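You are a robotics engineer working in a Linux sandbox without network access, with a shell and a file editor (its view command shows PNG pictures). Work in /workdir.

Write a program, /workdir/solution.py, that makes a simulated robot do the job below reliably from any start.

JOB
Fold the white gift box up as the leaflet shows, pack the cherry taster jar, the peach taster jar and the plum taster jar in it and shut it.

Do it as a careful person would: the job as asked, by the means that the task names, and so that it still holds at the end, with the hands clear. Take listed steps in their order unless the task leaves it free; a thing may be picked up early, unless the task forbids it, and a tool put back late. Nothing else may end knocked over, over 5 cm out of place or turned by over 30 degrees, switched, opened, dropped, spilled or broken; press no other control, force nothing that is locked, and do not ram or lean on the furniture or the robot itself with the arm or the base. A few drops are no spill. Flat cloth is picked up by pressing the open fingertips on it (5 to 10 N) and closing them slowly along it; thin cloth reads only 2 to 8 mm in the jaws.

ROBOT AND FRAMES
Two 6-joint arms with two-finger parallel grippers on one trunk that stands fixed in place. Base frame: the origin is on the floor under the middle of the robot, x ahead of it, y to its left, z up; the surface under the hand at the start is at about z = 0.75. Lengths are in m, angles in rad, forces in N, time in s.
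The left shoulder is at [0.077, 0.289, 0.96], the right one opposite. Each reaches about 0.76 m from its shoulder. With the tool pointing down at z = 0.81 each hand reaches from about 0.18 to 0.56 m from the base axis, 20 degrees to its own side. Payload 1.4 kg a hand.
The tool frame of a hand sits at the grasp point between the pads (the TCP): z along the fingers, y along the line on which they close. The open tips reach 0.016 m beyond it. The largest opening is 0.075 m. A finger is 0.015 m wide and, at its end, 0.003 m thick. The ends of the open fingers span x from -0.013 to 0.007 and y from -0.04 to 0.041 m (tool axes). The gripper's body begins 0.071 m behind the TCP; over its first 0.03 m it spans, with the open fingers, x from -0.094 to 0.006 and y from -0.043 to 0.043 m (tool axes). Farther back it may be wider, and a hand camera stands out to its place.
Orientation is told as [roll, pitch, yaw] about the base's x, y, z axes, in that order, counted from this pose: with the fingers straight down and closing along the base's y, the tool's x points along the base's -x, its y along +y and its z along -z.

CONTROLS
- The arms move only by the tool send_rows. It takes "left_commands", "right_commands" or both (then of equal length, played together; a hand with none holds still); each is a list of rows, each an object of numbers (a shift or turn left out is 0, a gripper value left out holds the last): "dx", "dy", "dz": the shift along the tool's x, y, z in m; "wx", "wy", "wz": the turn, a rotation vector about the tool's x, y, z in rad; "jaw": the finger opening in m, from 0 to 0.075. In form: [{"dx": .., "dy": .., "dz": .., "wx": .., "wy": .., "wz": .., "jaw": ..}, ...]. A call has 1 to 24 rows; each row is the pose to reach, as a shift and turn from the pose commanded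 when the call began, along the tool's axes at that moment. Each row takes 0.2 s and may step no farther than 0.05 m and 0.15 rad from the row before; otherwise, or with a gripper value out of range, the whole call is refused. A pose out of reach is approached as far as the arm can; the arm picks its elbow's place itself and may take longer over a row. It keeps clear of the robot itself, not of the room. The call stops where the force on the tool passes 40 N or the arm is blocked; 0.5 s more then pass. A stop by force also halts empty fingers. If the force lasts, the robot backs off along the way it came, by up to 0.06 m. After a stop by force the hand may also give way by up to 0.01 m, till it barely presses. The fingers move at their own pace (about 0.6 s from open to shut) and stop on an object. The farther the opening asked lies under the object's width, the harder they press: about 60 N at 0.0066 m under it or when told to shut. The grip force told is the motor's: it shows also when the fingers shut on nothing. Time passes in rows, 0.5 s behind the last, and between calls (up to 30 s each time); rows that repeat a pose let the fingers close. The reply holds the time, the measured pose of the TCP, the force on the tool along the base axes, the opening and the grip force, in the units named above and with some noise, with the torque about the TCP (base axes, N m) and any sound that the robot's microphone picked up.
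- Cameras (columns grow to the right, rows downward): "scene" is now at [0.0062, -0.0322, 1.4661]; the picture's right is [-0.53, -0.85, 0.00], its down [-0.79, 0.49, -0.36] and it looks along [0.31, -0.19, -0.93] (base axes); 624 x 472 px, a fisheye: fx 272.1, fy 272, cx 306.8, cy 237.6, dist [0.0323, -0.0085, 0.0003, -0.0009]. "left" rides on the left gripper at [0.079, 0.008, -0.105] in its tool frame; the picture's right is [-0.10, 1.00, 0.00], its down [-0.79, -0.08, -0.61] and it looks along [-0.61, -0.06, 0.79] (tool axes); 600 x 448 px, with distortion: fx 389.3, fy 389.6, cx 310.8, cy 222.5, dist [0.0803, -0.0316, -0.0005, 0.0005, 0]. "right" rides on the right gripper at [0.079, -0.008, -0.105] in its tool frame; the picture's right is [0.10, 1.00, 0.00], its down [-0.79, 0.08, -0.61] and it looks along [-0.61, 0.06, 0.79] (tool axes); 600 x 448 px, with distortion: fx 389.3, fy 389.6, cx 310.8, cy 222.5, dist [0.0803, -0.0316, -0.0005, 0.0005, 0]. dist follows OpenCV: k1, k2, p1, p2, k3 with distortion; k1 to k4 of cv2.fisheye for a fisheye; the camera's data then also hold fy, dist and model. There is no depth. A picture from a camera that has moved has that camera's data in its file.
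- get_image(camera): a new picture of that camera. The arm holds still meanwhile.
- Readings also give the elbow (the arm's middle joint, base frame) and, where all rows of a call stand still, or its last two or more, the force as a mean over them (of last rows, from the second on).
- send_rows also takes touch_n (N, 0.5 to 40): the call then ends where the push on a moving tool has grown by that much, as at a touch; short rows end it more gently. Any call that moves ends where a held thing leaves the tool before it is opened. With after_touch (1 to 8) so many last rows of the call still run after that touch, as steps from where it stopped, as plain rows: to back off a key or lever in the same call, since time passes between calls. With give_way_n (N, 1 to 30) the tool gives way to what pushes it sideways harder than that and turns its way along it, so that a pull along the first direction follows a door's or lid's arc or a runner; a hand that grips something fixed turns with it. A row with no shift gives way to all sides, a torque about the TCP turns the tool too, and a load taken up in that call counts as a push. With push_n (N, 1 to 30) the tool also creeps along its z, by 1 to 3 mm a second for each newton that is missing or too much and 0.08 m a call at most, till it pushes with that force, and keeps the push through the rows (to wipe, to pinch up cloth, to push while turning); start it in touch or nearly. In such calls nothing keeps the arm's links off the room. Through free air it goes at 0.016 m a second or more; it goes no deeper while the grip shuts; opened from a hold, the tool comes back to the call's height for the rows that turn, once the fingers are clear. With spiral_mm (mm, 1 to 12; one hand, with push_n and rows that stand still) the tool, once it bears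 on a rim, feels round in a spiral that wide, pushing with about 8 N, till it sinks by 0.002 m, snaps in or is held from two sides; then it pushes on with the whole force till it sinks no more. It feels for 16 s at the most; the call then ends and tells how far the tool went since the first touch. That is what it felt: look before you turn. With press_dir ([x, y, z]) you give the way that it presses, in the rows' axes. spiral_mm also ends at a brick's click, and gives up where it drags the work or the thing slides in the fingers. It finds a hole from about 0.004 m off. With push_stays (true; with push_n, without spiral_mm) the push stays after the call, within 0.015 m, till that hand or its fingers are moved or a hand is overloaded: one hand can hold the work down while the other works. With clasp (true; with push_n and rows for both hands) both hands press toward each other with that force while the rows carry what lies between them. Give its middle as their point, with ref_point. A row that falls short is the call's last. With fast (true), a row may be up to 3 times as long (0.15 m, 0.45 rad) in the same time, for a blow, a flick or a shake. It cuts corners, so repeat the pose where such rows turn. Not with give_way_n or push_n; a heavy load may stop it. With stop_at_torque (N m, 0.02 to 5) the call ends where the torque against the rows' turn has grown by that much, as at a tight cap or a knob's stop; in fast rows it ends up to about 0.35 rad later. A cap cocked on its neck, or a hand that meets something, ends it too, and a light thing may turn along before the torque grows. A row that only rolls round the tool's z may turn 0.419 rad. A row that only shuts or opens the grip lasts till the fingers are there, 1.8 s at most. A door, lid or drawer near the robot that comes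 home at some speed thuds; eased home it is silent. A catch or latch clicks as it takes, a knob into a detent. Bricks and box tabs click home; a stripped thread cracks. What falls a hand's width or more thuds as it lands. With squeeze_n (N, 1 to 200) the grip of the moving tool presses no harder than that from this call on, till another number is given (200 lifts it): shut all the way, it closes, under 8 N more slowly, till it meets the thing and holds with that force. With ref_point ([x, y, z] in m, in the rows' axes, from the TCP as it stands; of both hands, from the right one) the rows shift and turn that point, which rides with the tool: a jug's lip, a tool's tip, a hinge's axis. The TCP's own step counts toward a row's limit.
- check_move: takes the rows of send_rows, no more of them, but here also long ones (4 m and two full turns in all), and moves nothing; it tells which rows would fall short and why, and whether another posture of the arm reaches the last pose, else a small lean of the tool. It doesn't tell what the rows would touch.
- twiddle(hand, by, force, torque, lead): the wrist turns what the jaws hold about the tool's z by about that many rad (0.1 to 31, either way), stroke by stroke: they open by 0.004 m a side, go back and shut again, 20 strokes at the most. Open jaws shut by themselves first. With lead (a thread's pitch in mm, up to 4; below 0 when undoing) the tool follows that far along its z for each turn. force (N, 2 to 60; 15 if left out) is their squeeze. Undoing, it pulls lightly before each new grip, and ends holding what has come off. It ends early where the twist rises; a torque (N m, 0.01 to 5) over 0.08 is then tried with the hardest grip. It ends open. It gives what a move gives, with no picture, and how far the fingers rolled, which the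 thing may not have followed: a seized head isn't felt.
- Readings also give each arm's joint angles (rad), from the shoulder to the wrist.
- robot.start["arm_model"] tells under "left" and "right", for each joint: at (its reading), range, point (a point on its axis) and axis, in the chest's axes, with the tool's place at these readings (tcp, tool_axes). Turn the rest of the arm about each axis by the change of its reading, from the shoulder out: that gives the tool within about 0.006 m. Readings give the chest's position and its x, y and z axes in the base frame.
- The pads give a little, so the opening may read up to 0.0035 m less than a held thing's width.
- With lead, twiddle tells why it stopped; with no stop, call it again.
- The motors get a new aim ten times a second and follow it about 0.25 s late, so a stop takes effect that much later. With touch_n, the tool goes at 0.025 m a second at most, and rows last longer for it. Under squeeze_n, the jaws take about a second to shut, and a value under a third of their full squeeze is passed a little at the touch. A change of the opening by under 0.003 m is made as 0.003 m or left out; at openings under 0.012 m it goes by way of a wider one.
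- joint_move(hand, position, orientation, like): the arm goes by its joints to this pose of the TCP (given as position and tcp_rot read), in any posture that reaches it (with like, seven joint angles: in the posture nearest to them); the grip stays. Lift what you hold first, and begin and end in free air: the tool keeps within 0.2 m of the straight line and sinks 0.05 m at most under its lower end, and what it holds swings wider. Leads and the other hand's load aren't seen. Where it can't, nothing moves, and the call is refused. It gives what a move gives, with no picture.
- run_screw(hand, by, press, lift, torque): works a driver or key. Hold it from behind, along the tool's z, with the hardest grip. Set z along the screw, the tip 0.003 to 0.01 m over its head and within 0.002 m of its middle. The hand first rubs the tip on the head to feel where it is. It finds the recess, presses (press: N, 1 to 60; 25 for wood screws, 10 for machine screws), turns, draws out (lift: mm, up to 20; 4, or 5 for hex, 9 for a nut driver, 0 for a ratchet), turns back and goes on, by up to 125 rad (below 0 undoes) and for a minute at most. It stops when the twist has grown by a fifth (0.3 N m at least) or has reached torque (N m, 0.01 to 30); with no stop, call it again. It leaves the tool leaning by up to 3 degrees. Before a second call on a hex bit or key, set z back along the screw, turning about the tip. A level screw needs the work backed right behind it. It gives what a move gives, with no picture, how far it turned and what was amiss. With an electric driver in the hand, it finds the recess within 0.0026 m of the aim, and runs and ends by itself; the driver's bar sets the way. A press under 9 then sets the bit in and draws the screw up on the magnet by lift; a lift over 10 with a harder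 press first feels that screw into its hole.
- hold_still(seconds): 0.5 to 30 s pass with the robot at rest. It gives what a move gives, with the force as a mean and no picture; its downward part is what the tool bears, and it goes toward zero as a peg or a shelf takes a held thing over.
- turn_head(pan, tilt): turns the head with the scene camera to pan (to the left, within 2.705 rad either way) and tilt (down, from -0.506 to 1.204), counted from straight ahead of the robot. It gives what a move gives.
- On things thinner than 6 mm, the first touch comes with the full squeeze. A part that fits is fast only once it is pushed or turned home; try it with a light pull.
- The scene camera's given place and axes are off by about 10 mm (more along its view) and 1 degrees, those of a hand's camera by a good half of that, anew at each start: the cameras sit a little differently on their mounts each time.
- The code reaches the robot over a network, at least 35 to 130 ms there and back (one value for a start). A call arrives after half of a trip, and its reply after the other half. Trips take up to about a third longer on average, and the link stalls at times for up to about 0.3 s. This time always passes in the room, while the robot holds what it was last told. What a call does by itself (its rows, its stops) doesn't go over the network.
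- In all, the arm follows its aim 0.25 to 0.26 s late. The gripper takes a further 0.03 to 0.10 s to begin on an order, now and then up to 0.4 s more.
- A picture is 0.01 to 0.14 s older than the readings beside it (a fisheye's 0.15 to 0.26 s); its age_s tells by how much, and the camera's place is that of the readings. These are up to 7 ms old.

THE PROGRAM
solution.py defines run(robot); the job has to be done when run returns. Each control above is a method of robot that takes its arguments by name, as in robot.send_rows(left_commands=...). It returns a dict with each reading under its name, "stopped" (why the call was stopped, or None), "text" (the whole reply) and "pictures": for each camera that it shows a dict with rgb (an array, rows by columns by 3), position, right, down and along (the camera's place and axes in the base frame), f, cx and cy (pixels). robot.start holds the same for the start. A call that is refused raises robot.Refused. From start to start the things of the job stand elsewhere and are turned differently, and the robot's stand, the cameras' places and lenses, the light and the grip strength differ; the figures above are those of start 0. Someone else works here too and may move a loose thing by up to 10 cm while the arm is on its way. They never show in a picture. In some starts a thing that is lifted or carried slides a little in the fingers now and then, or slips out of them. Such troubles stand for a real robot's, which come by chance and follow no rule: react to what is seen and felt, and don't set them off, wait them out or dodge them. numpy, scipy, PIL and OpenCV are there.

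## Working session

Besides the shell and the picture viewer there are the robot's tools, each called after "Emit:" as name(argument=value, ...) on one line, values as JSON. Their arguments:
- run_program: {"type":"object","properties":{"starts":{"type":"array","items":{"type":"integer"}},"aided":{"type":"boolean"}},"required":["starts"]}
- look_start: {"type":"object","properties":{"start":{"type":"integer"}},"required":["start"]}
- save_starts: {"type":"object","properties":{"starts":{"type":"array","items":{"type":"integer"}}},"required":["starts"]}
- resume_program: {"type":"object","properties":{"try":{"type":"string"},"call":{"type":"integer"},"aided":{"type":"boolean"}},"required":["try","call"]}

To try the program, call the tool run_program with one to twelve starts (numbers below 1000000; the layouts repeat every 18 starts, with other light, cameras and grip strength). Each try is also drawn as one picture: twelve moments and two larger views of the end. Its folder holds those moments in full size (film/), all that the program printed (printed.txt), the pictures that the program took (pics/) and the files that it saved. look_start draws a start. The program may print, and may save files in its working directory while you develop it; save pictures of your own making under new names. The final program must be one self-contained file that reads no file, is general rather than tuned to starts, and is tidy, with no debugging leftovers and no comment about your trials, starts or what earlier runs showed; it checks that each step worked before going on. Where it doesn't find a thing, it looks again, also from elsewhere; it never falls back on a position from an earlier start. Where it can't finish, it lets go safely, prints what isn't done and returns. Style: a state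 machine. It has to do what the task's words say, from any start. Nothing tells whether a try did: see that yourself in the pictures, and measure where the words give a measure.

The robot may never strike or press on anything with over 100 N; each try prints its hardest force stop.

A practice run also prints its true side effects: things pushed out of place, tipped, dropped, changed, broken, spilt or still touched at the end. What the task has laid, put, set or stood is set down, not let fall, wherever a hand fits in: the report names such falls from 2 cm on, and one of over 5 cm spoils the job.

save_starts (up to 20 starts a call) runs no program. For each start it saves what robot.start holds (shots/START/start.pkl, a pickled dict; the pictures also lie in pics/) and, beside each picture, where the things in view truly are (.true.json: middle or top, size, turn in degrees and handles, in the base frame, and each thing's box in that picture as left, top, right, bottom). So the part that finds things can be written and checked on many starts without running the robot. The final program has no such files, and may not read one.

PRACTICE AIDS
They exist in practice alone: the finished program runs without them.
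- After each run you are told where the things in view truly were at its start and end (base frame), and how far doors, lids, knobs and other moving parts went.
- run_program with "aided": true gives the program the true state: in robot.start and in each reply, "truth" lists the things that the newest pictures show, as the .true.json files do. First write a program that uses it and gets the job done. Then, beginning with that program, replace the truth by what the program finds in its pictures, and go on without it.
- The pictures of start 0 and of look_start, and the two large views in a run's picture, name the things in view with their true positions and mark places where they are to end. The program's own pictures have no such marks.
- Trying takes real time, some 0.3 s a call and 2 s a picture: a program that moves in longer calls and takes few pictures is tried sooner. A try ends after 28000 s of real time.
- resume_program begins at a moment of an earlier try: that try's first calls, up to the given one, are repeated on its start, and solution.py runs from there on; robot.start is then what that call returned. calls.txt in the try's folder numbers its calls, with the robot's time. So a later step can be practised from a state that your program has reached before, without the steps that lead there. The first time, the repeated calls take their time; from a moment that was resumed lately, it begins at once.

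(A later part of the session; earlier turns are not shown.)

Emit:
run_program(starts=[1], aided=true)

```text
start 1: the program ran to its end; ended at 12 s after 20 calls; force stops 0; side effects: none; picture: runs/002_start1/film.png
truly, at the start (base frame, m): white gift box middle [0.388, 0.21, 0.751], turned -102.0 degrees; cherry taster jar middle [0.422, -0.252, 0.773], turned 51.0 degrees; white gift box inside top [0.392, 0.209, 0.753], turned -102.0 degrees; peach taster jar middle [0.359, -0.202, 0.773], turned 51.0 degrees; plum taster jar middle [0.297, -0.152, 0.773], turned 51.0 degrees; white gift box front wall middle [0.308, 0.226, 0.751], turned to 0.0 degrees (shut 90.0, open 0.0); white gift box right front ear middle [0.286, 0.116, 0.751], turned to -0.0 degrees (shut 90.0, open 0.0); white gift box right outer wall middle [0.363, 0.088, 0.751], turned to -0.0 degrees (shut 90.0, open 0.0); white gift box back wall middle [0.468, 0.193, 0.751], turned to -0.0 degrees (shut 90.0, open 0.0); white gift box right wall top middle [0.356, 0.055, 0.751], turned to -0.0 degrees (shut 90.0, open 0.0); white gift box right back ear middle [0.444, 0.083, 0.751], turned to 0.0 degrees (shut 90.0, open 0.0); white gift box left front ear middle [0.332, 0.336, 0.751], turned to -0.0 degrees (shut 90.0, open 0.0); white gift box left outer wall middle [0.413, 0.331, 0.751], turned to -0.0 degrees (shut 90.0, open 0.0); white gift box right inner wall middle [0.349, 0.023, 0.751], turned to -0.0 degrees (shut 90.0, open 0.0); taster jar tray middle [0.359, -0.202, 0.755], turned 51.0 degrees; white gift box left back ear middle [0.489, 0.303, 0.751], turned to 0.0 degrees (shut 90.0, open 0.0)
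truly, at the end (base frame, m): white gift box middle [0.388, 0.21, 0.751], turned -102.0 degrees; cherry taster jar middle [0.422, -0.252, 0.773], turned 51.0 degrees; white gift box inside top [0.392, 0.209, 0.753], turned -102.0 degrees; peach taster jar middle [0.359, -0.202, 0.773], turned 51.0 degrees; plum taster jar middle [0.297, -0.152, 0.773], turned 51.0 degrees; white gift box left front ear middle [0.332, 0.336, 0.751], turned to -0.0 degrees (shut 90.0, open 0.0); white gift box left inner wall middle [0.426, 0.396, 0.751], turned to -0.0 degrees (shut 90.0, open 0.0); white gift box left wall top middle [0.42, 0.364, 0.751], turned to -0.0 degrees (shut 90.0, open 0.0); white gift box left outer wall middle [0.413, 0.331, 0.751], turned to -0.0 degrees (shut 90.0, open 0.0); taster jar tray middle [0.359, -0.202, 0.755], turned 51.0 degrees; white gift box front wall middle [0.308, 0.226, 0.751], turned to 0.0 degrees (shut 90.0, open 0.0); white gift box left back ear middle [0.489, 0.303, 0.751], turned to 0.0 degrees (shut 90.0, open 0.0); white gift box right front ear middle [0.286, 0.116, 0.751], turned to -0.0 degrees (shut 90.0, open 0.0); white gift box back wall middle [0.468, 0.193, 0.751], turned to -0.0 degrees (shut 90.0, open 0.0); white gift box left lid wing middle [0.568, 0.279, 0.751], turned to 0.0 degrees (shut 90.0, open 0.0); white gift box right outer wall middle [0.363, 0.088, 0.751], turned to -0.0 degrees (shut 90.0, open 0.0)
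truly, parts that move: white gift box front wall turns from 90 (shut) to 0 (open) degrees: 0 at the start, 0 to 0 on the way, 0 at the end; white gift box right front ear turns from 90 (shut) to 0 (open) degrees: -0 at the start, -0 to -0 on the way, -0 at the end; white gift box right outer wall turns from 90 (shut) to 0 (open) degrees: -0 at the start, -0 to -0 on the way, -0 at the end; white gift box back wall turns from 90 (shut) to 0 (open) degrees: -0 at the start, -0 to -0 on the way, -0 at the end; white gift box right wall top turns from 90 (shut) to 0 (open) degrees: -0 at the start, -0 to -0 on the way, -0 at the end; white gift box right back ear turns from 90 (shut) to 0 (open) degrees: 0 at the start, 0 to 0 on the way, 0 at the end; white gift box left front ear turns from 90 (shut) to 0 (open) degrees: -0 at the start, -0 to -0 on the way, -0 at the end; white gift box left outer wall turns from 90 (shut) to 0 (open) degrees: -0 at the start, -0 to -0 on the way, -0 at the end
005, -0.4012, 0.9994]
right_tcp_rot: [-0.005, 0.002, -0.002]
right_ft_force: [0.5, 0.4, 0.4]
right_mean force: [0.33, -0.08, -0.17]
right_ft_torque: [-0.04, -0.03, -0.01]
right_finger_gap: 0.0749
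right_finger_force: 0.2
right_joint angles: [-0.339, 0.115, 0.0, 1.627, 1.4, 1.576, -0.337]
right_elbow: [0.108, -0.3169, 1.222]
left joints allow a turn about the tool's z of: [1.396, -2.793]
chest position: [0.0001, -0.0, 0.96]
chest axes: [[1.0, 0.0, 0.0], [0.0, 1.0, 0.0], [0.0, 0.0, 1.0]]
head pan, tilt: [0.248, 0.852]
['stopped', 'text', 'clock', 'left_position', 'left_tcp_rot', 'left_ft_force', 'left_mean force', 'left_ft_torque', 'left_finger_gap', 'left_finger_force', 'left_joint angles', 'left_elbow', 'right_position', 'right_tcp_rot', 'right_ft_force', 'right_mean force', 'right_ft_torque', 'right_finger_gap', 'right_finger_force', 'right_joint angles', 'right_elbow', "left joints allow a turn about the tool's z of", 'chest position', 'chest axes', 'head pan, tilt', 'truth', 'pictures'] []
left hand would fall short: row 2 (row 2: joint 4 at its end (1 is at the shoulder); short by 0.436 m and 0.0 rad; no clear posture reaches the last pose from here)
['stopped', 'text', 'left hand would fall short', 'truth', 'pictures'] []
clock: 12.4
left_position: [0.25, 0.4501, 0.9898]
left_tcp_rot: [-0.002, 0.005, -0.002]
left_ft_force: [1.3, 0.4, 0.6]
left_mean force: [0.52, 0.19, 0.33]
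left_ft_torque: [-0.02, 0.01, -0.03]
left_finger_gap: 0.0
left_finger_force: 37.4
left_joint angles: [-0.569, 0.026, 0.0, 1.761, 1.36, 1.573, -0.571]
left_elbow: [0.083, 0.3148, 1.2239]
right_position: [0.3005, -0.4012, 0.9994]
right_tcp_rot: [-0.005, 0.002, -0.002]
right_ft_force: [-0.1, -0.3, -0.4]
right_mean force: [0.07, 0.14, -0.32]
right_ft_torque: [-0.03, -0.04, 0.0]
right_finger_gap: 0.0749
right_finger_force: 0.1
right_joint angles: [-0.339, 0.115, 0.0, 1.627, 1.4, 1.576, -0.337]
right_elbow: [0.108, -0.3169, 1.222]
chest position: [0.0001, -0.0, 0.96]
chest axes: [[1.0, 0.0, 0.0], [0.0, 1.0, 0.0], [0.0, 0.0, 1.0]]
head pan, tilt: [0.248, 0.852]
['stopped', 'text', 'clock', 'left_position', 'left_tcp_rot', 'left_ft_force', 'left_mean force', 'left_ft_torque', 'left_finger_gap', 'left_finger_force', 'left_joint angles', 'left_elbow', 'right_position', 'right_tcp_rot', 'right_ft_force', 'right_mean force', 'right_ft_torque', 'right_finger_gap', 'right_finger_force', 'right_joint angles', 'right_elbow', 'chest position', 'chest axes', 'head pan, tilt', 'truth', 'pictures'] []
```

```bash
cd /workdir; ls -R runs; cat runs/002_start1/calls.txt; grep -v -E "^(right_|chest|head)" runs/002_start1/printed.txt | cut -c1-220 | head -120
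```

```text
runs:
002_start1

runs/002_start1:
calls.txt
film
film.png
pics
printed.txt
solution.py

runs/002_start1/film:
00_0s.png
01_0s.png
02_5s.png
03_5s.png
04_5s.png
05_5s.png
06_10s.png
07_10s.png
08_10s.png
09_10s.png
10_12s.png
11_12s.png

runs/002_start1/pics:
000_left.json
000_left.png
000_right.json
000_right.png
000_scene.json
000_scene.png
003_right.json
003_right.png
005_left.json
005_left.png
007_left.json
007_left.png
010_left.json
010_left.png
012_left.json
012_left.png
015_left.json
015_left.png
017_left.json
017_left.png
018_scene.json
018_scene.png
1 1.3 s turn_head
2 2.6 s joint_move
3 2.7 s get_image
4 3.9 s joint_move
5 4.0 s get_image
6 5.0 s joint_move
7 5.0 s get_image
8 6.0 s joint_move
9 6.0 s get_image
10 7.1 s joint_move
11 7.2 s get_image
12 8.4 s joint_move
13 8.5 s get_image
14 9.8 s joint_move
15 9.9 s get_image
16 10.0 s get_image
17 11.2 s send_rows
18 11.3 s check_move
19 12.4 s hold_still
clock: 1.3
left_position: [0.3472, 0.1892, 0.9637]
left_tcp_rot: [0.004, 0.0, 0.002]
left_ft_force: [-0.8, 0.7, -0.8]
left_ft_torque: [-0.01, -0.01, 0.0]
left_finger_gap: 0.0749
left_finger_force: 0.2
left_joint angles: [0.325, 0.298, 0.0, 1.546, 1.299, 1.574, 0.326]
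left_elbow: [0.152, 0.2689, 1.2119]
['stopped', 'text', 'clock', 'left_position', 'left_tcp_rot', 'left_ft_force', 'left_ft_torque', 'left_finger_gap', 'left_finger_force', 'left_joint angles', 'left_elbow', 'right_position', 'right_tcp_rot', 'right_ft_for
clock: 2.6
left_position: [0.3472, 0.1889, 0.9637]
left_tcp_rot: [0.004, 0.0, 0.0]
left_ft_force: [-0.7, -0.4, 0.6]
left_ft_torque: [-0.01, -0.02, -0.05]
left_finger_gap: 0.0749
left_finger_force: 0.0
left_joint angles: [0.325, 0.298, 0.0, 1.546, 1.299, 1.574, 0.326]
left_elbow: [0.152, 0.2689, 1.2119]
['stopped', 'text', 'clock', 'left_position', 'left_tcp_rot', 'left_ft_force', 'left_ft_torque', 'left_finger_gap', 'left_finger_force', 'left_joint angles', 'left_elbow', 'right_position', 'right_tcp_rot', 'right_ft_for
clock: 3.9
left_position: [0.5008, 0.2183, 0.9028]
left_tcp_rot: [-0.004, -0.506, 0.002]
left_ft_force: [-3.5, 0.4, 0.8]
left_ft_torque: [0.0, 0.1, 0.08]
left_finger_gap: 0.0749
left_finger_force: 0.1
left_joint angles: [0.201, 0.422, 0.0, 1.655, 0.567, 1.665, 0.178]
left_elbow: [0.1858, 0.2739, 1.2009]
['stopped', 'text', 'clock', 'left_position', 'left_tcp_rot', 'left_ft_force', 'left_ft_torque', 'left_finger_gap', 'left_finger_force', 'left_joint angles', 'left_elbow', 'right_position', 'right_tcp_rot', 'right_ft_for
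clock: 5.0
left_position: [0.5565, 0.2195, 0.8585]
left_tcp_rot: [0.0, -0.591, 0.002]
left_ft_force: [-7.0, 0.1, 0.7]
left_ft_torque: [-0.02, 0.07, 0.04]
left_finger_gap: 0.0749
left_finger_force: 0.0
left_joint angles: [0.182, 0.614, 0.0, 1.573, 0.37, 1.672, 0.152]
left_elbow: [0.229, 0.269, 1.176]
['stopped', 'text', 'clock', 'left_position', 'left_tcp_rot', 'left_ft_force', 'left_ft_torque', 'left_finger_gap', 'left_finger_force', 'left_joint angles', 'left_elbow', 'right_position', 'right_tcp_rot', 'right_ft_for
clock: 6.0
left_position: [0.5594, 0.3014, 0.8756]
left_tcp_rot: [0.004, -0.594, 0.005]
left_ft_force: [-4.7, -0.3, -2.0]
left_ft_torque: [0.02, -0.08, 0.06]
left_finger_gap: 0.0749
left_finger_force: 0.1
left_joint angles: [-0.002, 0.572, 0.0, 1.573, 0.403, 1.576, 0.003]
left_elbow: [0.2229, 0.3, 1.1821]
['stopped', 'text', 'clock', 'left_position', 'left_tcp_rot', 'left_ft_force', 'left_ft_torque', 'left_finger_gap', 'left_finger_force', 'left_joint angles', 'left_elbow', 'right_position', 'right_tcp_rot', 'right_ft_for
clock: 7.1
left_position: [0.5579, 0.1325, 0.8813]
left_tcp_rot: [-0.007, -0.6, -0.013]
left_ft_force: [-7.9, 1.8, -1.1]
left_ft_torque: [-0.05, 0.0, -0.09]
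left_finger_gap: 0.0749
left_finger_force: 0.1
left_joint angles: [0.36, 0.675, 0.0, 1.379, 0.513, 1.758, 0.29]
left_elbow: [0.2331, 0.235, 1.166]
['stopped', 'text', 'clock', 'left_position', 'left_tcp_rot', 'left_ft_force', 'left_ft_torque', 'left_finger_gap', 'left_finger_force', 'left_joint angles', 'left_elbow', 'right_position', 'right_tcp_rot', 'right_ft_for
refused it found no way there; nothing moved
clock: 8.4
left_position: [0.3574, 0.2004, 0.88]
left_tcp_rot: [0.005, 0.406, 0.0]
left_ft_force: [7.0, -1.8, -1.0]
left_ft_torque: [0.09, -0.04, 0.04]
left_finger_gap: 0.0749
left_finger_force: 0.0
left_joint angles: [0.244, 0.757, 0.0, 1.326, 1.454, 1.48, 0.225]
left_elbow: [0.255, 0.251, 1.1519]
['stopped', 'text', 'clock', 'left_position', 'left_tcp_rot', 'left_ft_force', 'left_ft_torque', 'left_finger_gap', 'left_finger_force', 'left_joint angles', 'left_elbow', 'right_position', 'right_tcp_rot', 'right_ft_for
clock: 9.8
left_position: [0.2537, 0.4519, 0.9992]
left_tcp_rot: [0.01, -0.005, 0.005]
left_ft_force: [1.9, 1.3, 1.4]
left_ft_torque: [0.09, -0.04, 0.07]
left_finger_gap: 0.0749
left_finger_force: 0.0
left_joint angles: [-0.565, 0.03, 0.0, 1.717, 1.384, 1.576, -0.56]
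left_elbow: [0.0838, 0.315, 1.2239]
['stopped', 'text', 'clock', 'left_position', 'left_tcp_rot', 'left_ft_force', 'left_ft_torque', 'left_finger_gap', 'left_finger_force', 'left_joint angles', 'left_elbow', 'right_position', 'right_tcp_rot', 'right_ft_for
taken
['stopped', 'text', 'taken', 'truth', 'pictures'] ['scene']
clock: 11.2
left_position: [0.25, 0.4501, 0.9898]
left_tcp_rot: [-0.002, 0.005, -0.002]
left_ft_force: [0.7, -0.4, -0.4]
left_mean force: [0.3, 0.2, 0.38]
left_ft_torque: [-0.02, 0.03, 0.02]
left_finger_gap: 0.0
left_finger_force: 37.6
left_joint angles: [-0.569, 0.026, 0.0, 1.761, 1.36, 1.573, -0.571]
left_elbow: [0.083, 0.3148, 1.2239]
left joints allow a turn about the tool's z of: [1.396, -2.793]
['stopped', 'text', 'clock', 'left_position', 'left_tcp_rot', 'left_ft_force', 'left_mean force', 'left_ft_torque', 'left_finger_gap', 'left_finger_force', 'left_joint angles', 'left_elbow', 'right_position', 'right_tcp_
left hand would fall short: row 2 (row 2: joint 4 at its end (1 is at the shoulder); short by 0.436 m and 0.0 rad; no clear posture reaches the last pose from here)
['stopped', 'text', 'left hand would fall short', 'truth', 'pictures'] []
clock: 12.4
left_position: [0.25, 0.4501, 0.9898]
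left_tcp_rot: [-0.002, 0.005, -0.002]
left_ft_force: [1.3, 0.4, 0.6]
left_mean force: [0.52, 0.19, 0.33]
left_ft_torque: [-0.02, 0.01, -0.03]
left_finger_gap: 0.0
left_finger_force: 37.4
left_joint angles: [-0.569, 0.026, 0.0, 1.761, 1.36, 1.573, -0.571]
left_elbow: [0.083, 0.3148, 1.2239]
['stopped', 'text', 'clock', 'left_position', 'left_tcp_rot', 'left_ft_force', 'left_mean force', 'left_ft_torque', 'left_finger_gap', 'left_finger_force', 'left_joint angles', 'left_elbow', 'right_position', 'right_tcp_
```

```bash
cd /workdir; python3 -c "
from PIL import Image
im=Image.new('RGB',(1800,1344))
im=Image.new('RGB',(1800,896*2//2*1))
for i,n in enumerate(['005','007','010','012']):
    im.paste(Image.open(f'runs/002_start1/pics/{n}_left.png').rotate(180),(600*(i%3),448*(i//3)))
im.paste(Image.open(f'runs/002_start1/pics/015_left.png'),(600,448))
im.paste(Image.open(f'runs/002_start1/pics/017_left.png'),(1200,448))
im.save('view/a.png')
Image.open('runs/002_start1/pics/018_scene.png').resize((1248,944),Image.LANCZOS).save('view/b.png')
"
```

```text
(no output)
```

View /workdir/view/a.png

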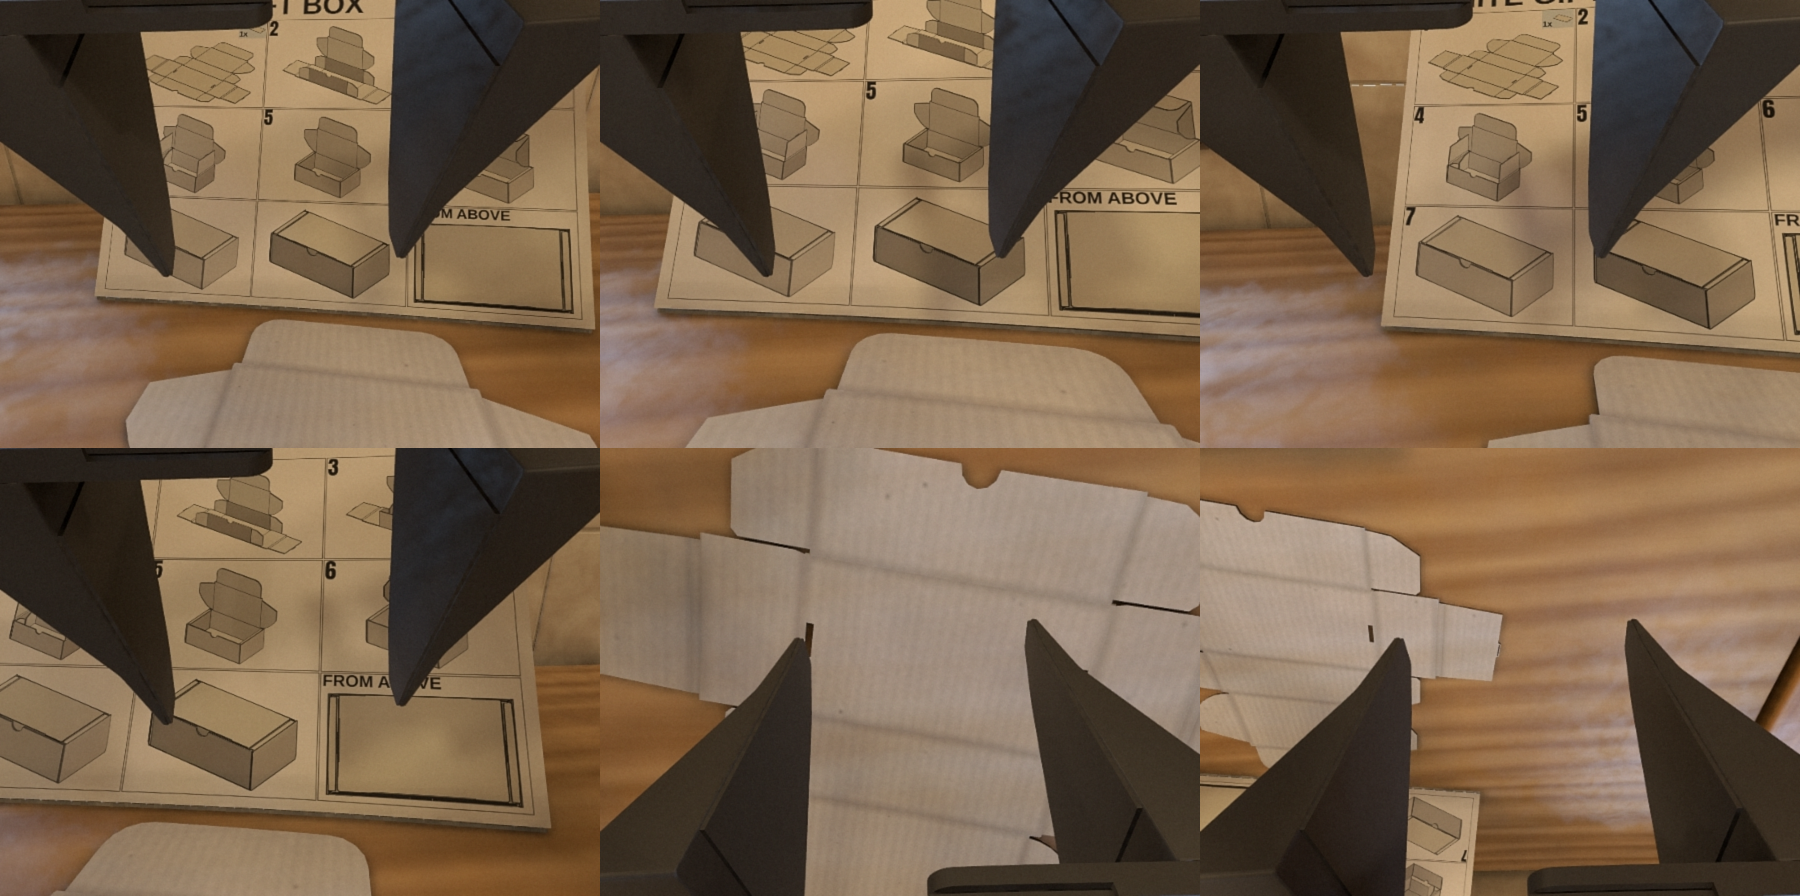

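View /workdir/runs/002_start1/film.png

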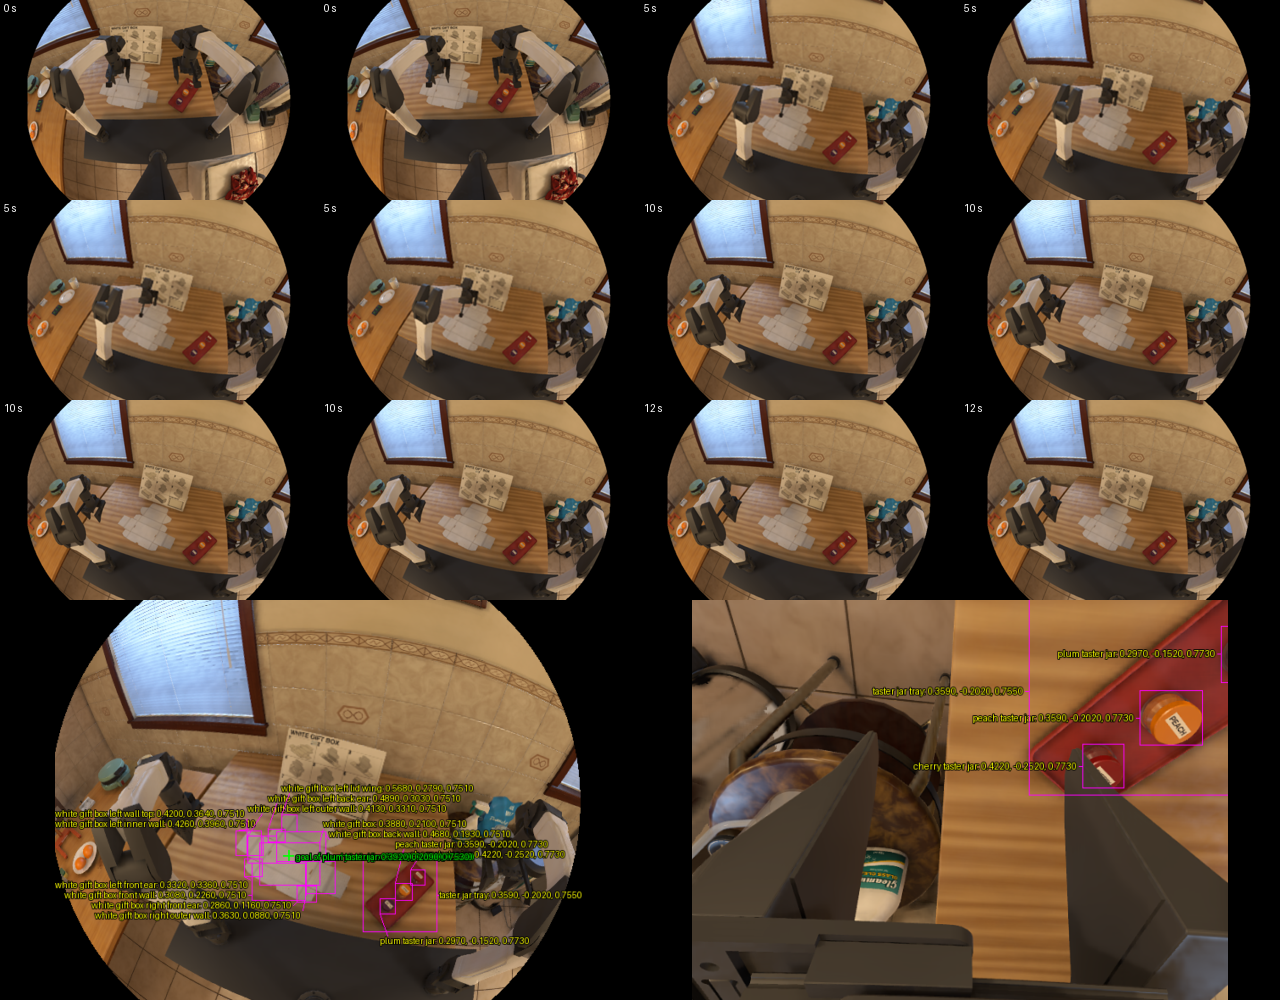

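```bash
cd /workdir; cat > solution.py <<'EOF'
import numpy as np, json
def run(robot):
    robot.turn_head(pan=0.3, tilt=1.0)
    T={}
    for hand,p,o in [('right',[0.3,-0.4,1.0],[0,0,0]),('left',[0.60,0.20,0.93],[0,-0.7,0]),('left',[0.62,0.20,1.0],[0,-0.7,0]),('left',[0.62,0.11,1.0],[0,-0.7,0]),('left',[0.62,0.11,0.94],[0,-0.7,0]),('left',[0.62,0.30,0.94],[0,-0.7,0]),
      ('left',[0.36,0.2,0.95],[0,0.25,0]),('left',[0.48,0.2,0.92],[0,0.35,0]),('left',[0.58,0.18,0.87],[0,0.35,0]),('left',[0.40,0.08,0.86],[0,0.45,0]),('left',[0.44,0.34,0.86],[0,0.45,0]),('left',[0.55,0.27,0.86],[0,0.45,0]),('left',[0.52,0.08,0.86],[0,0.45,0]),('left',[0.34,0.32,0.86],[0,0.45,0]),('left',[0.32,0.12,0.86],[0,0.45,0]),
      ('left',[0.25,0.45,1.0],[0,0,0])]:
        try:
            robot.joint_move(hand=hand, position=p, orientation=o)
            robot.hold_still(seconds=0.5)
            r=robot.get_image(camera=hand)
            for t in r['truth']: T[t['name']]=t
        except robot.Refused as e:
            print('refused',p,e)
    r=robot.get_image(camera='scene')
    for t in r['truth']: T[t['name']]=t
    json.dump(T,open('T.json','w'))
EOF
```

```text
(no output)
```

Emit:
run_program(starts=[1], aided=true)

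```text
start 1: the program ran to its end; ended at 23 s after 36 calls; force stops 0; side effects: none; picture: runs/003_start1/film.png
truly, at the start (base frame, m): white gift box middle [0.388, 0.21, 0.751], turned -102.0 degrees; cherry taster jar middle [0.422, -0.252, 0.773], turned 51.0 degrees; white gift box inside top [0.392, 0.209, 0.753], turned -102.0 degrees; peach taster jar middle [0.359, -0.202, 0.773], turned 51.0 degrees; plum taster jar middle [0.297, -0.152, 0.773], turned 51.0 degrees; white gift box front wall middle [0.308, 0.226, 0.751], turned to 0.0 degrees (shut 90.0, open 0.0); white gift box right front ear middle [0.286, 0.116, 0.751], turned to -0.0 degrees (shut 90.0, open 0.0); white gift box right outer wall middle [0.363, 0.088, 0.751], turned to -0.0 degrees (shut 90.0, open 0.0); white gift box back wall middle [0.468, 0.193, 0.751], turned to -0.0 degrees (shut 90.0, open 0.0); white gift box right wall top middle [0.356, 0.055, 0.751], turned to -0.0 degrees (shut 90.0, open 0.0); white gift box right back ear middle [0.444, 0.083, 0.751], turned to 0.0 degrees (shut 90.0, open 0.0); white gift box left front ear middle [0.332, 0.336, 0.751], turned to -0.0 degrees (shut 90.0, open 0.0); white gift box left outer wall middle [0.413, 0.331, 0.751], turned to -0.0 degrees (shut 90.0, open 0.0); white gift box right inner wall middle [0.349, 0.023, 0.751], turned to -0.0 degrees (shut 90.0, open 0.0); taster jar tray middle [0.359, -0.202, 0.755], turned 51.0 degrees; white gift box left back ear middle [0.489, 0.303, 0.751], turned to 0.0 degrees (shut 90.0, open 0.0)
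truly, at the end (base frame, m): white gift box middle [0.388, 0.21, 0.751], turned -102.0 degrees; cherry taster jar middle [0.422, -0.252, 0.773], turned 51.0 degrees; white gift box inside top [0.392, 0.209, 0.753], turned -102.0 degrees; peach taster jar middle [0.359, -0.202, 0.773], turned 51.0 degrees; plum taster jar middle [0.297, -0.152, 0.773], turned 51.0 degrees; white gift box left front ear middle [0.332, 0.336, 0.751], turned to -0.0 degrees (shut 90.0, open 0.0); white gift box left inner wall middle [0.426, 0.396, 0.751], turned to -0.0 degrees (shut 90.0, open 0.0); white gift box left wall top middle [0.42, 0.364, 0.751], turned to -0.0 degrees (shut 90.0, open 0.0); white gift box left outer wall middle [0.413, 0.331, 0.751], turned to -0.0 degrees (shut 90.0, open 0.0); taster jar tray middle [0.359, -0.202, 0.755], turned 51.0 degrees; white gift box front wall middle [0.308, 0.226, 0.751], turned to 0.0 degrees (shut 90.0, open 0.0); white gift box left back ear middle [0.489, 0.303, 0.751], turned to 0.0 degrees (shut 90.0, open 0.0); white gift box back wall middle [0.468, 0.193, 0.751], turned to -0.0 degrees (shut 90.0, open 0.0); white gift box right front ear middle [0.286, 0.116, 0.751], turned to -0.0 degrees (shut 90.0, open 0.0); white gift box left lid wing middle [0.568, 0.279, 0.751], turned to 0.0 degrees (shut 90.0, open 0.0)
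truly, parts that move: white gift box front wall turns from 90 (shut) to 0 (open) degrees: 0 at the start, 0 to 0 on the way, 0 at the end; white gift box right front ear turns from 90 (shut) to 0 (open) degrees: -0 at the start, -0 to -0 on the way, -0 at the end; white gift box right outer wall turns from 90 (shut) to 0 (open) degrees: -0 at the start, -0 to -0 on the way, -0 at the end; white gift box back wall turns from 90 (shut) to 0 (open) degrees: -0 at the start, -0 to -0 on the way, -0 at the end; white gift box right wall top turns from 90 (shut) to 0 (open) degrees: -0 at the start, -0 to -0 on the way, -0 at the end; white gift box right back ear turns from 90 (shut) to 0 (open) degrees: 0 at the start, 0 to 0 on the way, 0 at the end; white gift box left front ear turns from 90 (shut) to 0 (open) degrees: -0 at the start, -0 to -0 on the way, -0 at the end; white gift box left outer wall turns from 90 (shut) to 0 (open) degrees: -0 at the start, -0 to -0 on the way, -0 at the end
refused [0.62, 0.11, 1.0] it found no way there; nothing moved
refused [0.48, 0.2, 0.92] it found no way there; nothing moved
refused [0.58, 0.18, 0.87] it found no way there; nothing moved
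refused [0.4, 0.08, 0.86] it found no way there; nothing moved
refused [0.44, 0.34, 0.86] it found no way there; nothing moved
refused [0.55, 0.27, 0.86] it found no way there; nothing moved
refused [0.52, 0.08, 0.86] it found no way there; nothing moved
```

```bash
cd /workdir; ls runs/003_start1/pics/*.png; cat > tools/montage.py <<'EOF'
import sys
from PIL import Image, ImageDraw
def montage(files,out,cols=3,scale=1.0,rot=0,crop=None):
    ims=[]
    for f in files:
        im=Image.open(f).convert('RGB')
        if crop: im=im.crop(crop)
        if rot: im=im.rotate(rot)
        if scale!=1: im=im.resize((int(im.width*scale),int(im.height*scale)),Image.LANCZOS)
        ImageDraw.Draw(im).text((3,3),f.split('/')[-1],fill=(0,255,0))
        ims.append(im)
    w=max(i.width for i in ims);h=max(i.height for i in ims)
    cols=min(cols,len(ims)); rows=(len(ims)+cols-1)//cols
    M=Image.new('RGB',(w*cols,h*rows))
    for i,im in enumerate(ims): M.paste(im,(w*(i%cols),h*(i//cols)))
    M.save(out)
if __name__=='__main__':
    import argparse
    a=argparse.ArgumentParser(); a.add_argument('files',nargs='+'); a.add_argument('-o',default='view/a.png'); a.add_argument('-c',type=int,default=3); a.add_argument('-s',type=float,default=1); a.add_argument('-r',type=int,default=0); a.add_argument('--crop',type=int,nargs=4)
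    a=a.parse_args(); montage(a.files,a.o,a.c,a.s,a.r,a.crop)
EOF
python3 tools/montage.py $(ls runs/003_start1/pics/*_left.png | sed -n 2,5p) -r 180 -c 2 -s 1.4; python3 - <<'EOF'
import json,numpy as np
T=json.load(open('runs/003_start1/T.json'))
b=T['white gift box']; c=np.array(b['centre']); y=np.radians(b['yaw'])
R=np.array([[np.cos(y),-np.sin(y),0],[np.sin(y),np.cos(y),0],[0,0,1]])
for n,t in T.items():
    if 'gift' in n:
        f=lambda p: np.round(R.T@(np.array(p)-c)*1000,1)
        print(n[15:], f(t.get('centre',t.get('top'))), 'pivot',f(t['pivot']) if 'pivot' in t else None,'axis',np.round(R.T@t['axis'],2) if 'axis' in t else None,'handle',[f(h) for h in t.get('handles',[])],t.get('shut_open'))
EOF
```

```text
runs/003_start1/pics/000_left.png
runs/003_start1/pics/000_right.png
runs/003_start1/pics/000_scene.png
runs/003_start1/pics/004_right.png
runs/003_start1/pics/008_left.png
runs/003_start1/pics/011_left.png
runs/003_start1/pics/015_left.png
runs/003_start1/pics/019_left.png
runs/003_start1/pics/022_left.png
runs/003_start1/pics/032_left.png
runs/003_start1/pics/035_left.png
runs/003_start1/pics/038_left.png
runs/003_start1/pics/040_scene.png
 [0. 0. 0.] pivot None axis None handle [] None
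inside [0.1 4.1 2. ] pivot None axis None handle [] None
front wall [  1.  -81.6   0. ] pivot [  0.8 -52.    0. ] axis [-1.   -0.01  0.  ] handle [] [90.0, 0.0]
right front ear [113.2 -80.2   0. ] pivot [ 91.2 -82.8   0. ] axis [ 0.01 -1.    0.  ] handle [array([130.8, -76.5,   0. ])] [90.0, 0.0]
right outer wall [124.5   0.9   0. ] pivot [93.9  0.5  0. ] axis [ 0.01 -1.    0.  ] handle [] [90.0, 0.0]
back wall [-0.  81.8  0. ] pivot [ 0.4 51.2  0. ] axis [1.   0.01 0.  ] handle [] [90.0, 0.0]
right wall top [158.3   0.9   0. ] pivot [1.544e+02 1.000e-01 0.000e+00] axis [ 0.01 -1.    0.  ] handle [] [90.0, 0.0]
right back ear [112.6  81.2   0. ] pivot [89.8 82.5  0. ] axis [ 0.01 -1.    0.  ] handle [array([129.7,  77.7,   0. ])] [90.0, 0.0]
left front ear [-111.6  -81.     0. ] pivot [-88.6 -83.2   0. ] axis [-0.01  1.    0.  ] handle [array([-128.7,  -77.5,    0. ])] [90.0, 0.0]
left outer wall [-123.6   -0.7    0. ] pivot [-93.   -0.3   0. ] axis [-0.01  1.    0.  ] handle [] [90.0, 0.0]
right inner wall [191.    0.7   0. ] pivot [161.4   0.6   0. ] axis [ 0.01 -1.    0.  ] handle [array([213.6,   0.4,   0. ])] [90.0, 0.0]
left back ear [-112.    79.5    0. ] pivot [-90.   82.1   0. ] axis [-0.01  1.    0.  ] handle [array([-129.6,   75.7,    0. ])] [90.0, 0.0]
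left wall top [-157.3   -0.7    0. ] pivot [-154.1   -1.1    0. ] axis [-0.01  1.    0.  ] handle [] [90.0, 0.0]
tuck flap [ -0.7 239.1   0. ] pivot [ -1.  211.4   0. ] axis [1.   0.01 0.  ] handle [array([ -0.8, 258.5,   0. ])] [90.0, 0.0]
lid [ -0.8 162.4   0. ] pivot [ -0.4 112.4   0. ] axis [1.   0.01 0.  ] handle [] [90.0, 0.0]
t [-25.4 379.  132. ] pivot None axis None handle [] None
left lid wing [-104.9  161.7    0. ] pivot [-82.1 160.4   0. ] axis [-0.01  1.    0.  ] handle [array([-126.4,  171.5,    0. ])] [90.0, 0.0]
right lid wing [103.4 163.1   0. ] pivot [ 81.2 161.4   0. ] axis [ 0.01 -1.    0.  ] handle [array([125.8, 172.9,   0. ])] [90.0, 0.0]
left inner wall [-189.8   -1.5    0. ] pivot [-160.2   -1.3    0. ] axis [-0.01  1.    0.  ] handle [array([-212.4,   -1.2,    0. ])] [90.0, 0.0]
```

View /workdir/view/a.png

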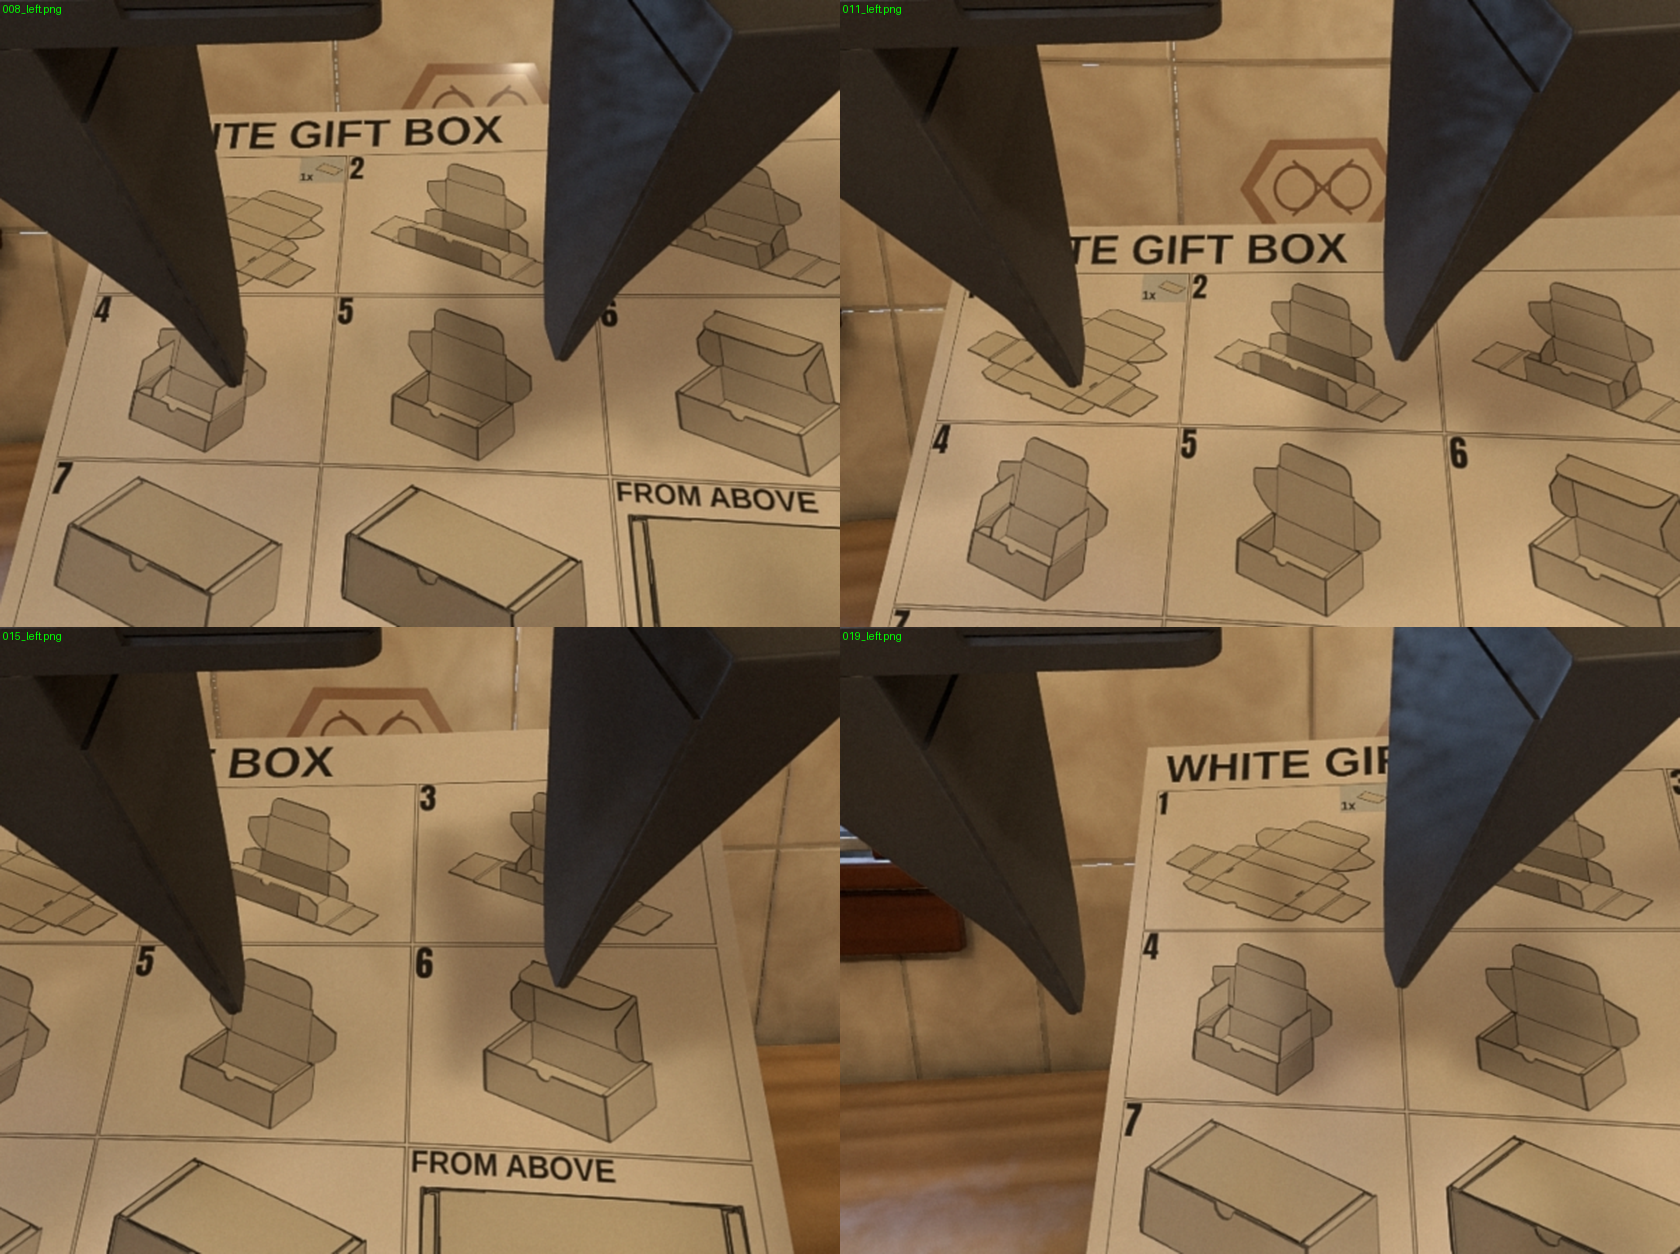

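```bash
cd /workdir; mkdir -p src exp; cat > src/kin.py <<'EOF'
import numpy as np
import cv2
from scipy.spatial.transform import Rotation as Rot

DOWN = np.diag([-1.0, 1.0, -1.0])
EX, EY, EZ = np.eye(3)


def unit(v):
    v = np.asarray(v, float)
    return v / np.linalg.norm(v)


def turn(vec):
    return cv2.Rodrigues(np.asarray(vec, float))[0]


def rotvec(R):
    return Rot.from_matrix(R).as_rotvec()


def pose(R, p):
    T = np.eye(4)
    T[:3, :3], T[:3, 3] = R, p
    return T


def inv(T):
    return pose(T[:3, :3].T, -T[:3, :3].T @ T[:3, 3])


def apply(T, pts):
    return np.asarray(pts, float) @ T[:3, :3].T + T[:3, 3]


def from_rpy(rpy):
    return Rot.from_euler("xyz", rpy).as_matrix() @ DOWN


def to_rpy(R):
    return Rot.from_matrix(R @ DOWN).as_euler("xyz")


def between(A, B, t):
    R = A[:3, :3] @ turn(t * rotvec(A[:3, :3].T @ B[:3, :3]))
    return pose(R, (1 - t) * A[:3, 3] + t * B[:3, 3])


class Chain:
    """Forward and inverse kinematics of one arm, in the base frame."""
    LIVE = [0, 1, 3, 4, 5, 6]

    def __init__(self, start, side):
        m = start["arm_model"][side]
        chest = pose(np.array(start["chest axes"]).T, start["chest position"])
        self.at = np.array(m["at"])[self.LIVE]
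        self.lo, self.hi = np.array(m["range"])[self.LIVE].T
        self.point = apply(chest, np.array(m["point"])[self.LIVE])
        self.axis = np.array([unit(chest[:3, :3] @ m["axis"][i]) for i in self.LIVE])
        R = Rot.from_matrix(np.array(m["tool_axes"]).T).as_matrix()
        self.tool = chest @ pose(R, m["tcp"])

    def forward(self, q):
        R, p = np.eye(3), np.zeros(3)
        points, axes = np.empty((6, 3)), np.empty((6, 3))
        for i in range(6):
            points[i], axes[i] = R @ self.point[i] + p, R @ self.axis[i]
            R = R @ turn(self.axis[i] * (q[i] - self.at[i]))
            p = points[i] - R @ self.point[i]
        return pose(R, p) @ self.tool, points, axes

    def jacobian(self, q):
        T, points, axes = self.forward(q)
        return T, np.vstack([np.cross(axes, T[:3, 3] - points).T, axes.T])

    def inverse(self, T, q=None, steps=40):
        """Joint angles for pose T, and their least distance to a joint's end (negative: out of reach)."""
        q = (self.at if q is None else q).copy()
        for _ in range(steps):
            now, J = self.jacobian(q)
            e = np.r_[T[:3, 3] - now[:3, 3], rotvec(T[:3, :3] @ now[:3, :3].T)]
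            if np.abs(e).max() < 2e-4:
                return q, min((q - self.lo).min(), (self.hi - q).min())
            dq = J.T @ np.linalg.solve(J @ J.T + 2e-4 * np.eye(6), e)
            q = np.clip(q + dq / max(1.0, np.abs(dq).max() / 0.5), self.lo - 0.6, self.hi + 0.6)
        return q, -1.0
EOF
cat > tools/common.py <<'EOF'
import sys,pickle,json,glob,os
sys.path.insert(0,'/workdir/src'); sys.path.insert(0,'/workdir/tools')
from kin import *
np.set_printoptions(precision=3,suppress=True,linewidth=200)
def start(s): return pickle.load(open(f'/workdir/shots/{s}/start.pkl','rb'))
EOF
python3 - <<'EOF'
import sys; sys.path.insert(0,'tools')
from common import *
s=start(1)
L=Chain(s,'left');Rr=Chain(s,'right')
q=np.array([0.244, 0.757, 1.326, 1.454, 1.48, 0.225]); T=L.forward(q)[0]; print(T[:3,3],to_rpy(T[:3,:3]))
q=np.array([0.36, 0.675, 1.379, 0.513, 1.758, 0.29]); T=L.forward(q)[0]; print(T[:3,3],to_rpy(T[:3,:3]))
print(L.point, L.axis)
# reach in plane: radial distance vs pitch at z=0.77, 0.83, 0.9
for z in (0.77,0.83,0.9):
  print('z',z)
  for pit in (0.8,0.6,0.4,0.2,0,-0.3,-0.6,-0.9,-1.2):
    print('%5.1f'%pit,' '.join('%5.2f'%L.inverse(pose(from_rpy([0,pit,0]),[0.06+r,0.3,z]))[1] for r in np.arange(0.1,0.72,0.05)))
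print('r    ',' '.join('%5.2f'%r for r in np.arange(0.1,0.72,0.05)))
EOF
```

```text
[0.358 0.2   0.88 ] [ 0.005  0.405 -0.   ]
[0.558 0.132 0.881] [-0.007 -0.601 -0.013]
[[0.06  0.3   0.919]
 [0.079 0.294 0.96 ]
 [0.153 0.269 1.212]
 [0.391 0.188 1.204]
 [0.429 0.176 1.13 ]
 [0.391 0.188 1.095]] [[ 0.     0.    -1.   ]
 [ 0.32   0.948  0.   ]
 [ 0.32   0.948  0.   ]
 [ 0.32   0.948  0.   ]
 [ 0.948 -0.32  -0.001]
 [ 0.    -0.004  1.   ]]
z 0.77
  0.8  0.61  0.45  0.29  0.11 -0.13 -1.00 -1.00 -1.00 -1.00 -1.00 -1.00 -1.00 -1.00
  0.6  0.69  0.64  0.50  0.34  0.16 -0.12 -1.00 -1.00 -1.00 -1.00 -1.00 -1.00 -1.00
  0.4  0.53  0.75  0.71  0.58  0.43  0.24 -0.13 -1.00 -1.00 -1.00 -1.00 -1.00 -1.00
  0.2  0.36  0.57  0.79  0.82  0.69  0.55  0.35 -1.00 -1.00 -1.00 -1.00 -1.00 -1.00
  0.0  0.19  0.39  0.59  0.81  0.96  0.84  0.70  0.50 -1.00 -1.00 -1.00 -1.00 -1.00
 -0.3 -0.05  0.11  0.30  0.50  0.71  0.94  1.19  1.06  0.90  0.63 -1.00 -1.00 -1.00
 -0.6 -0.19 -0.16  0.01  0.20  0.40  0.61  0.83  1.07  1.29  1.13  0.92 -1.00 -1.00
 -0.9 -1.00 -0.44 -0.50 -0.06  0.14  0.34  0.55  0.77  1.00  1.15  1.08  0.90 -1.00
 -1.2 -1.00 -1.00 -0.59 -1.00 -0.55 -0.19  0.05  0.24  0.41  0.57  0.73  0.91  0.75
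z 0.83
  0.8  0.41  0.29  0.15 -0.02 -0.24 -1.00 -1.00 -1.00 -1.00 -1.00 -1.00 -1.00 -1.00
  0.6  0.53  0.43  0.32  0.19  0.02 -0.25 -1.00 -1.00 -1.00 -1.00 -1.00 -1.00 -1.00
  0.4  0.58  0.58  0.50  0.39  0.26  0.08 -1.00 -1.00 -1.00 -1.00 -1.00 -1.00 -1.00
  0.2  0.45  0.64  0.68  0.60  0.51  0.38  0.19 -1.00 -1.00 -1.00 -1.00 -1.00 -1.00
  0.0  0.32  0.49  0.68  0.82  0.75  0.65  0.52  0.33 -1.00 -1.00 -1.00 -1.00 -1.00
 -0.3  0.15  0.27  0.42  0.60  0.80  1.01  0.99  0.88  0.72  0.39 -1.00 -1.00 -1.00
 -0.6  0.04  0.05  0.15  0.30  0.48  0.68  0.89  1.13  1.29  1.15  0.85 -1.00 -1.00
 -0.9 -1.00 -0.25 -0.11  0.01  0.18  0.37  0.58  0.79  1.03  1.29  1.21  1.01 -1.00
 -1.2 -1.00 -1.00 -0.43 -0.51 -0.05  0.15  0.35  0.48  0.61  0.73  0.87  1.03  0.89
z 0.9
  0.8  0.15  0.06 -0.06 -0.20 -0.41 -1.00 -1.00 -1.00 -1.00 -1.00 -1.00 -1.00 -1.00
  0.6  0.22  0.17  0.09 -0.02 -0.18 -0.53 -1.00 -1.00 -1.00 -1.00 -1.00 -1.00 -1.00
  0.4  0.30  0.29  0.24  0.16  0.04 -0.14 -1.00 -1.00 -1.00 -1.00 -1.00 -1.00 -1.00
  0.2  0.37  0.40  0.39  0.34  0.26  0.14 -0.07 -1.00 -1.00 -1.00 -1.00 -1.00 -1.00
  0.0  0.42  0.51  0.54  0.53  0.49  0.41  0.28  0.04 -1.00 -1.00 -1.00 -1.00 -1.00
 -0.3  0.42  0.50  0.62  0.78  0.83  0.81  0.74  0.64  0.47 -1.00 -1.00 -1.00 -1.00
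 -0.6  0.24  0.33  0.39  0.50  0.65  0.83  1.03  1.14  1.06  0.92  0.58 -1.00 -1.00
 -0.9 -1.00  0.06  0.16  0.23  0.35  0.51  0.69  0.89  1.12  1.38  1.32  0.91 -1.00
 -1.2 -1.00 -0.58 -0.13 -0.05  0.06  0.22  0.40  0.60  0.82  0.97  1.08  1.22  0.99
r      0.10  0.15  0.20  0.25  0.30  0.35  0.40  0.45  0.50  0.55  0.60  0.65  0.70
```

```bash
cd /workdir; cat > exp/e1.py <<'EOF'
CAM_P={'left':np.array([0.079,0.008,-0.105]),'right':np.array([0.079,-0.008,-0.105])}
def run(robot):
    L=Chain(robot.start,'left');R=Chain(robot.start,'right')
    def jm(hand,T):
        try:
            robot.joint_move(hand=hand,position=list(T[:3,3]),orientation=list(to_rpy(T[:3,:3])));return True
        except robot.Refused as e:
            print('refused',hand,e);return False
    robot.turn_head(pan=0.0, tilt=1.0)
    # left looks along +x/-y at the right gripper, which rolls about its axis
    jm('left',pose(from_rpy([0,0,0]),[0.25,0.35,0.95]))
    for jaw in (0.075,0.0):
        robot.send_rows(right_commands=[{'jaw':jaw}]*3)
        for k,yaw in enumerate([-0.9,-0.1,0.7,1.5,2.3]):
            Tr=pose(from_rpy([0,0,yaw]),[0.36,-0.10,0.85]); print(R.inverse(Tr)[1])
            jm('right',Tr)
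            if k==0 and jaw>0:
                Tl=pose(from_rpy([0,-0.62,-1.35]),[0.32,0.075,0.83]); print(L.inverse(Tl)[1])
                jm('left',Tl)
            r=robot.hold_still(seconds=0.5); print(r['right_position'],r['right_tcp_rot'])
            robot.get_image(camera='left')
    robot.get_image(camera='right')
    robot.get_image(camera='scene')
EOF
cat src/kin.py exp/e1.py > solution.py
```

```text
(no output)
```

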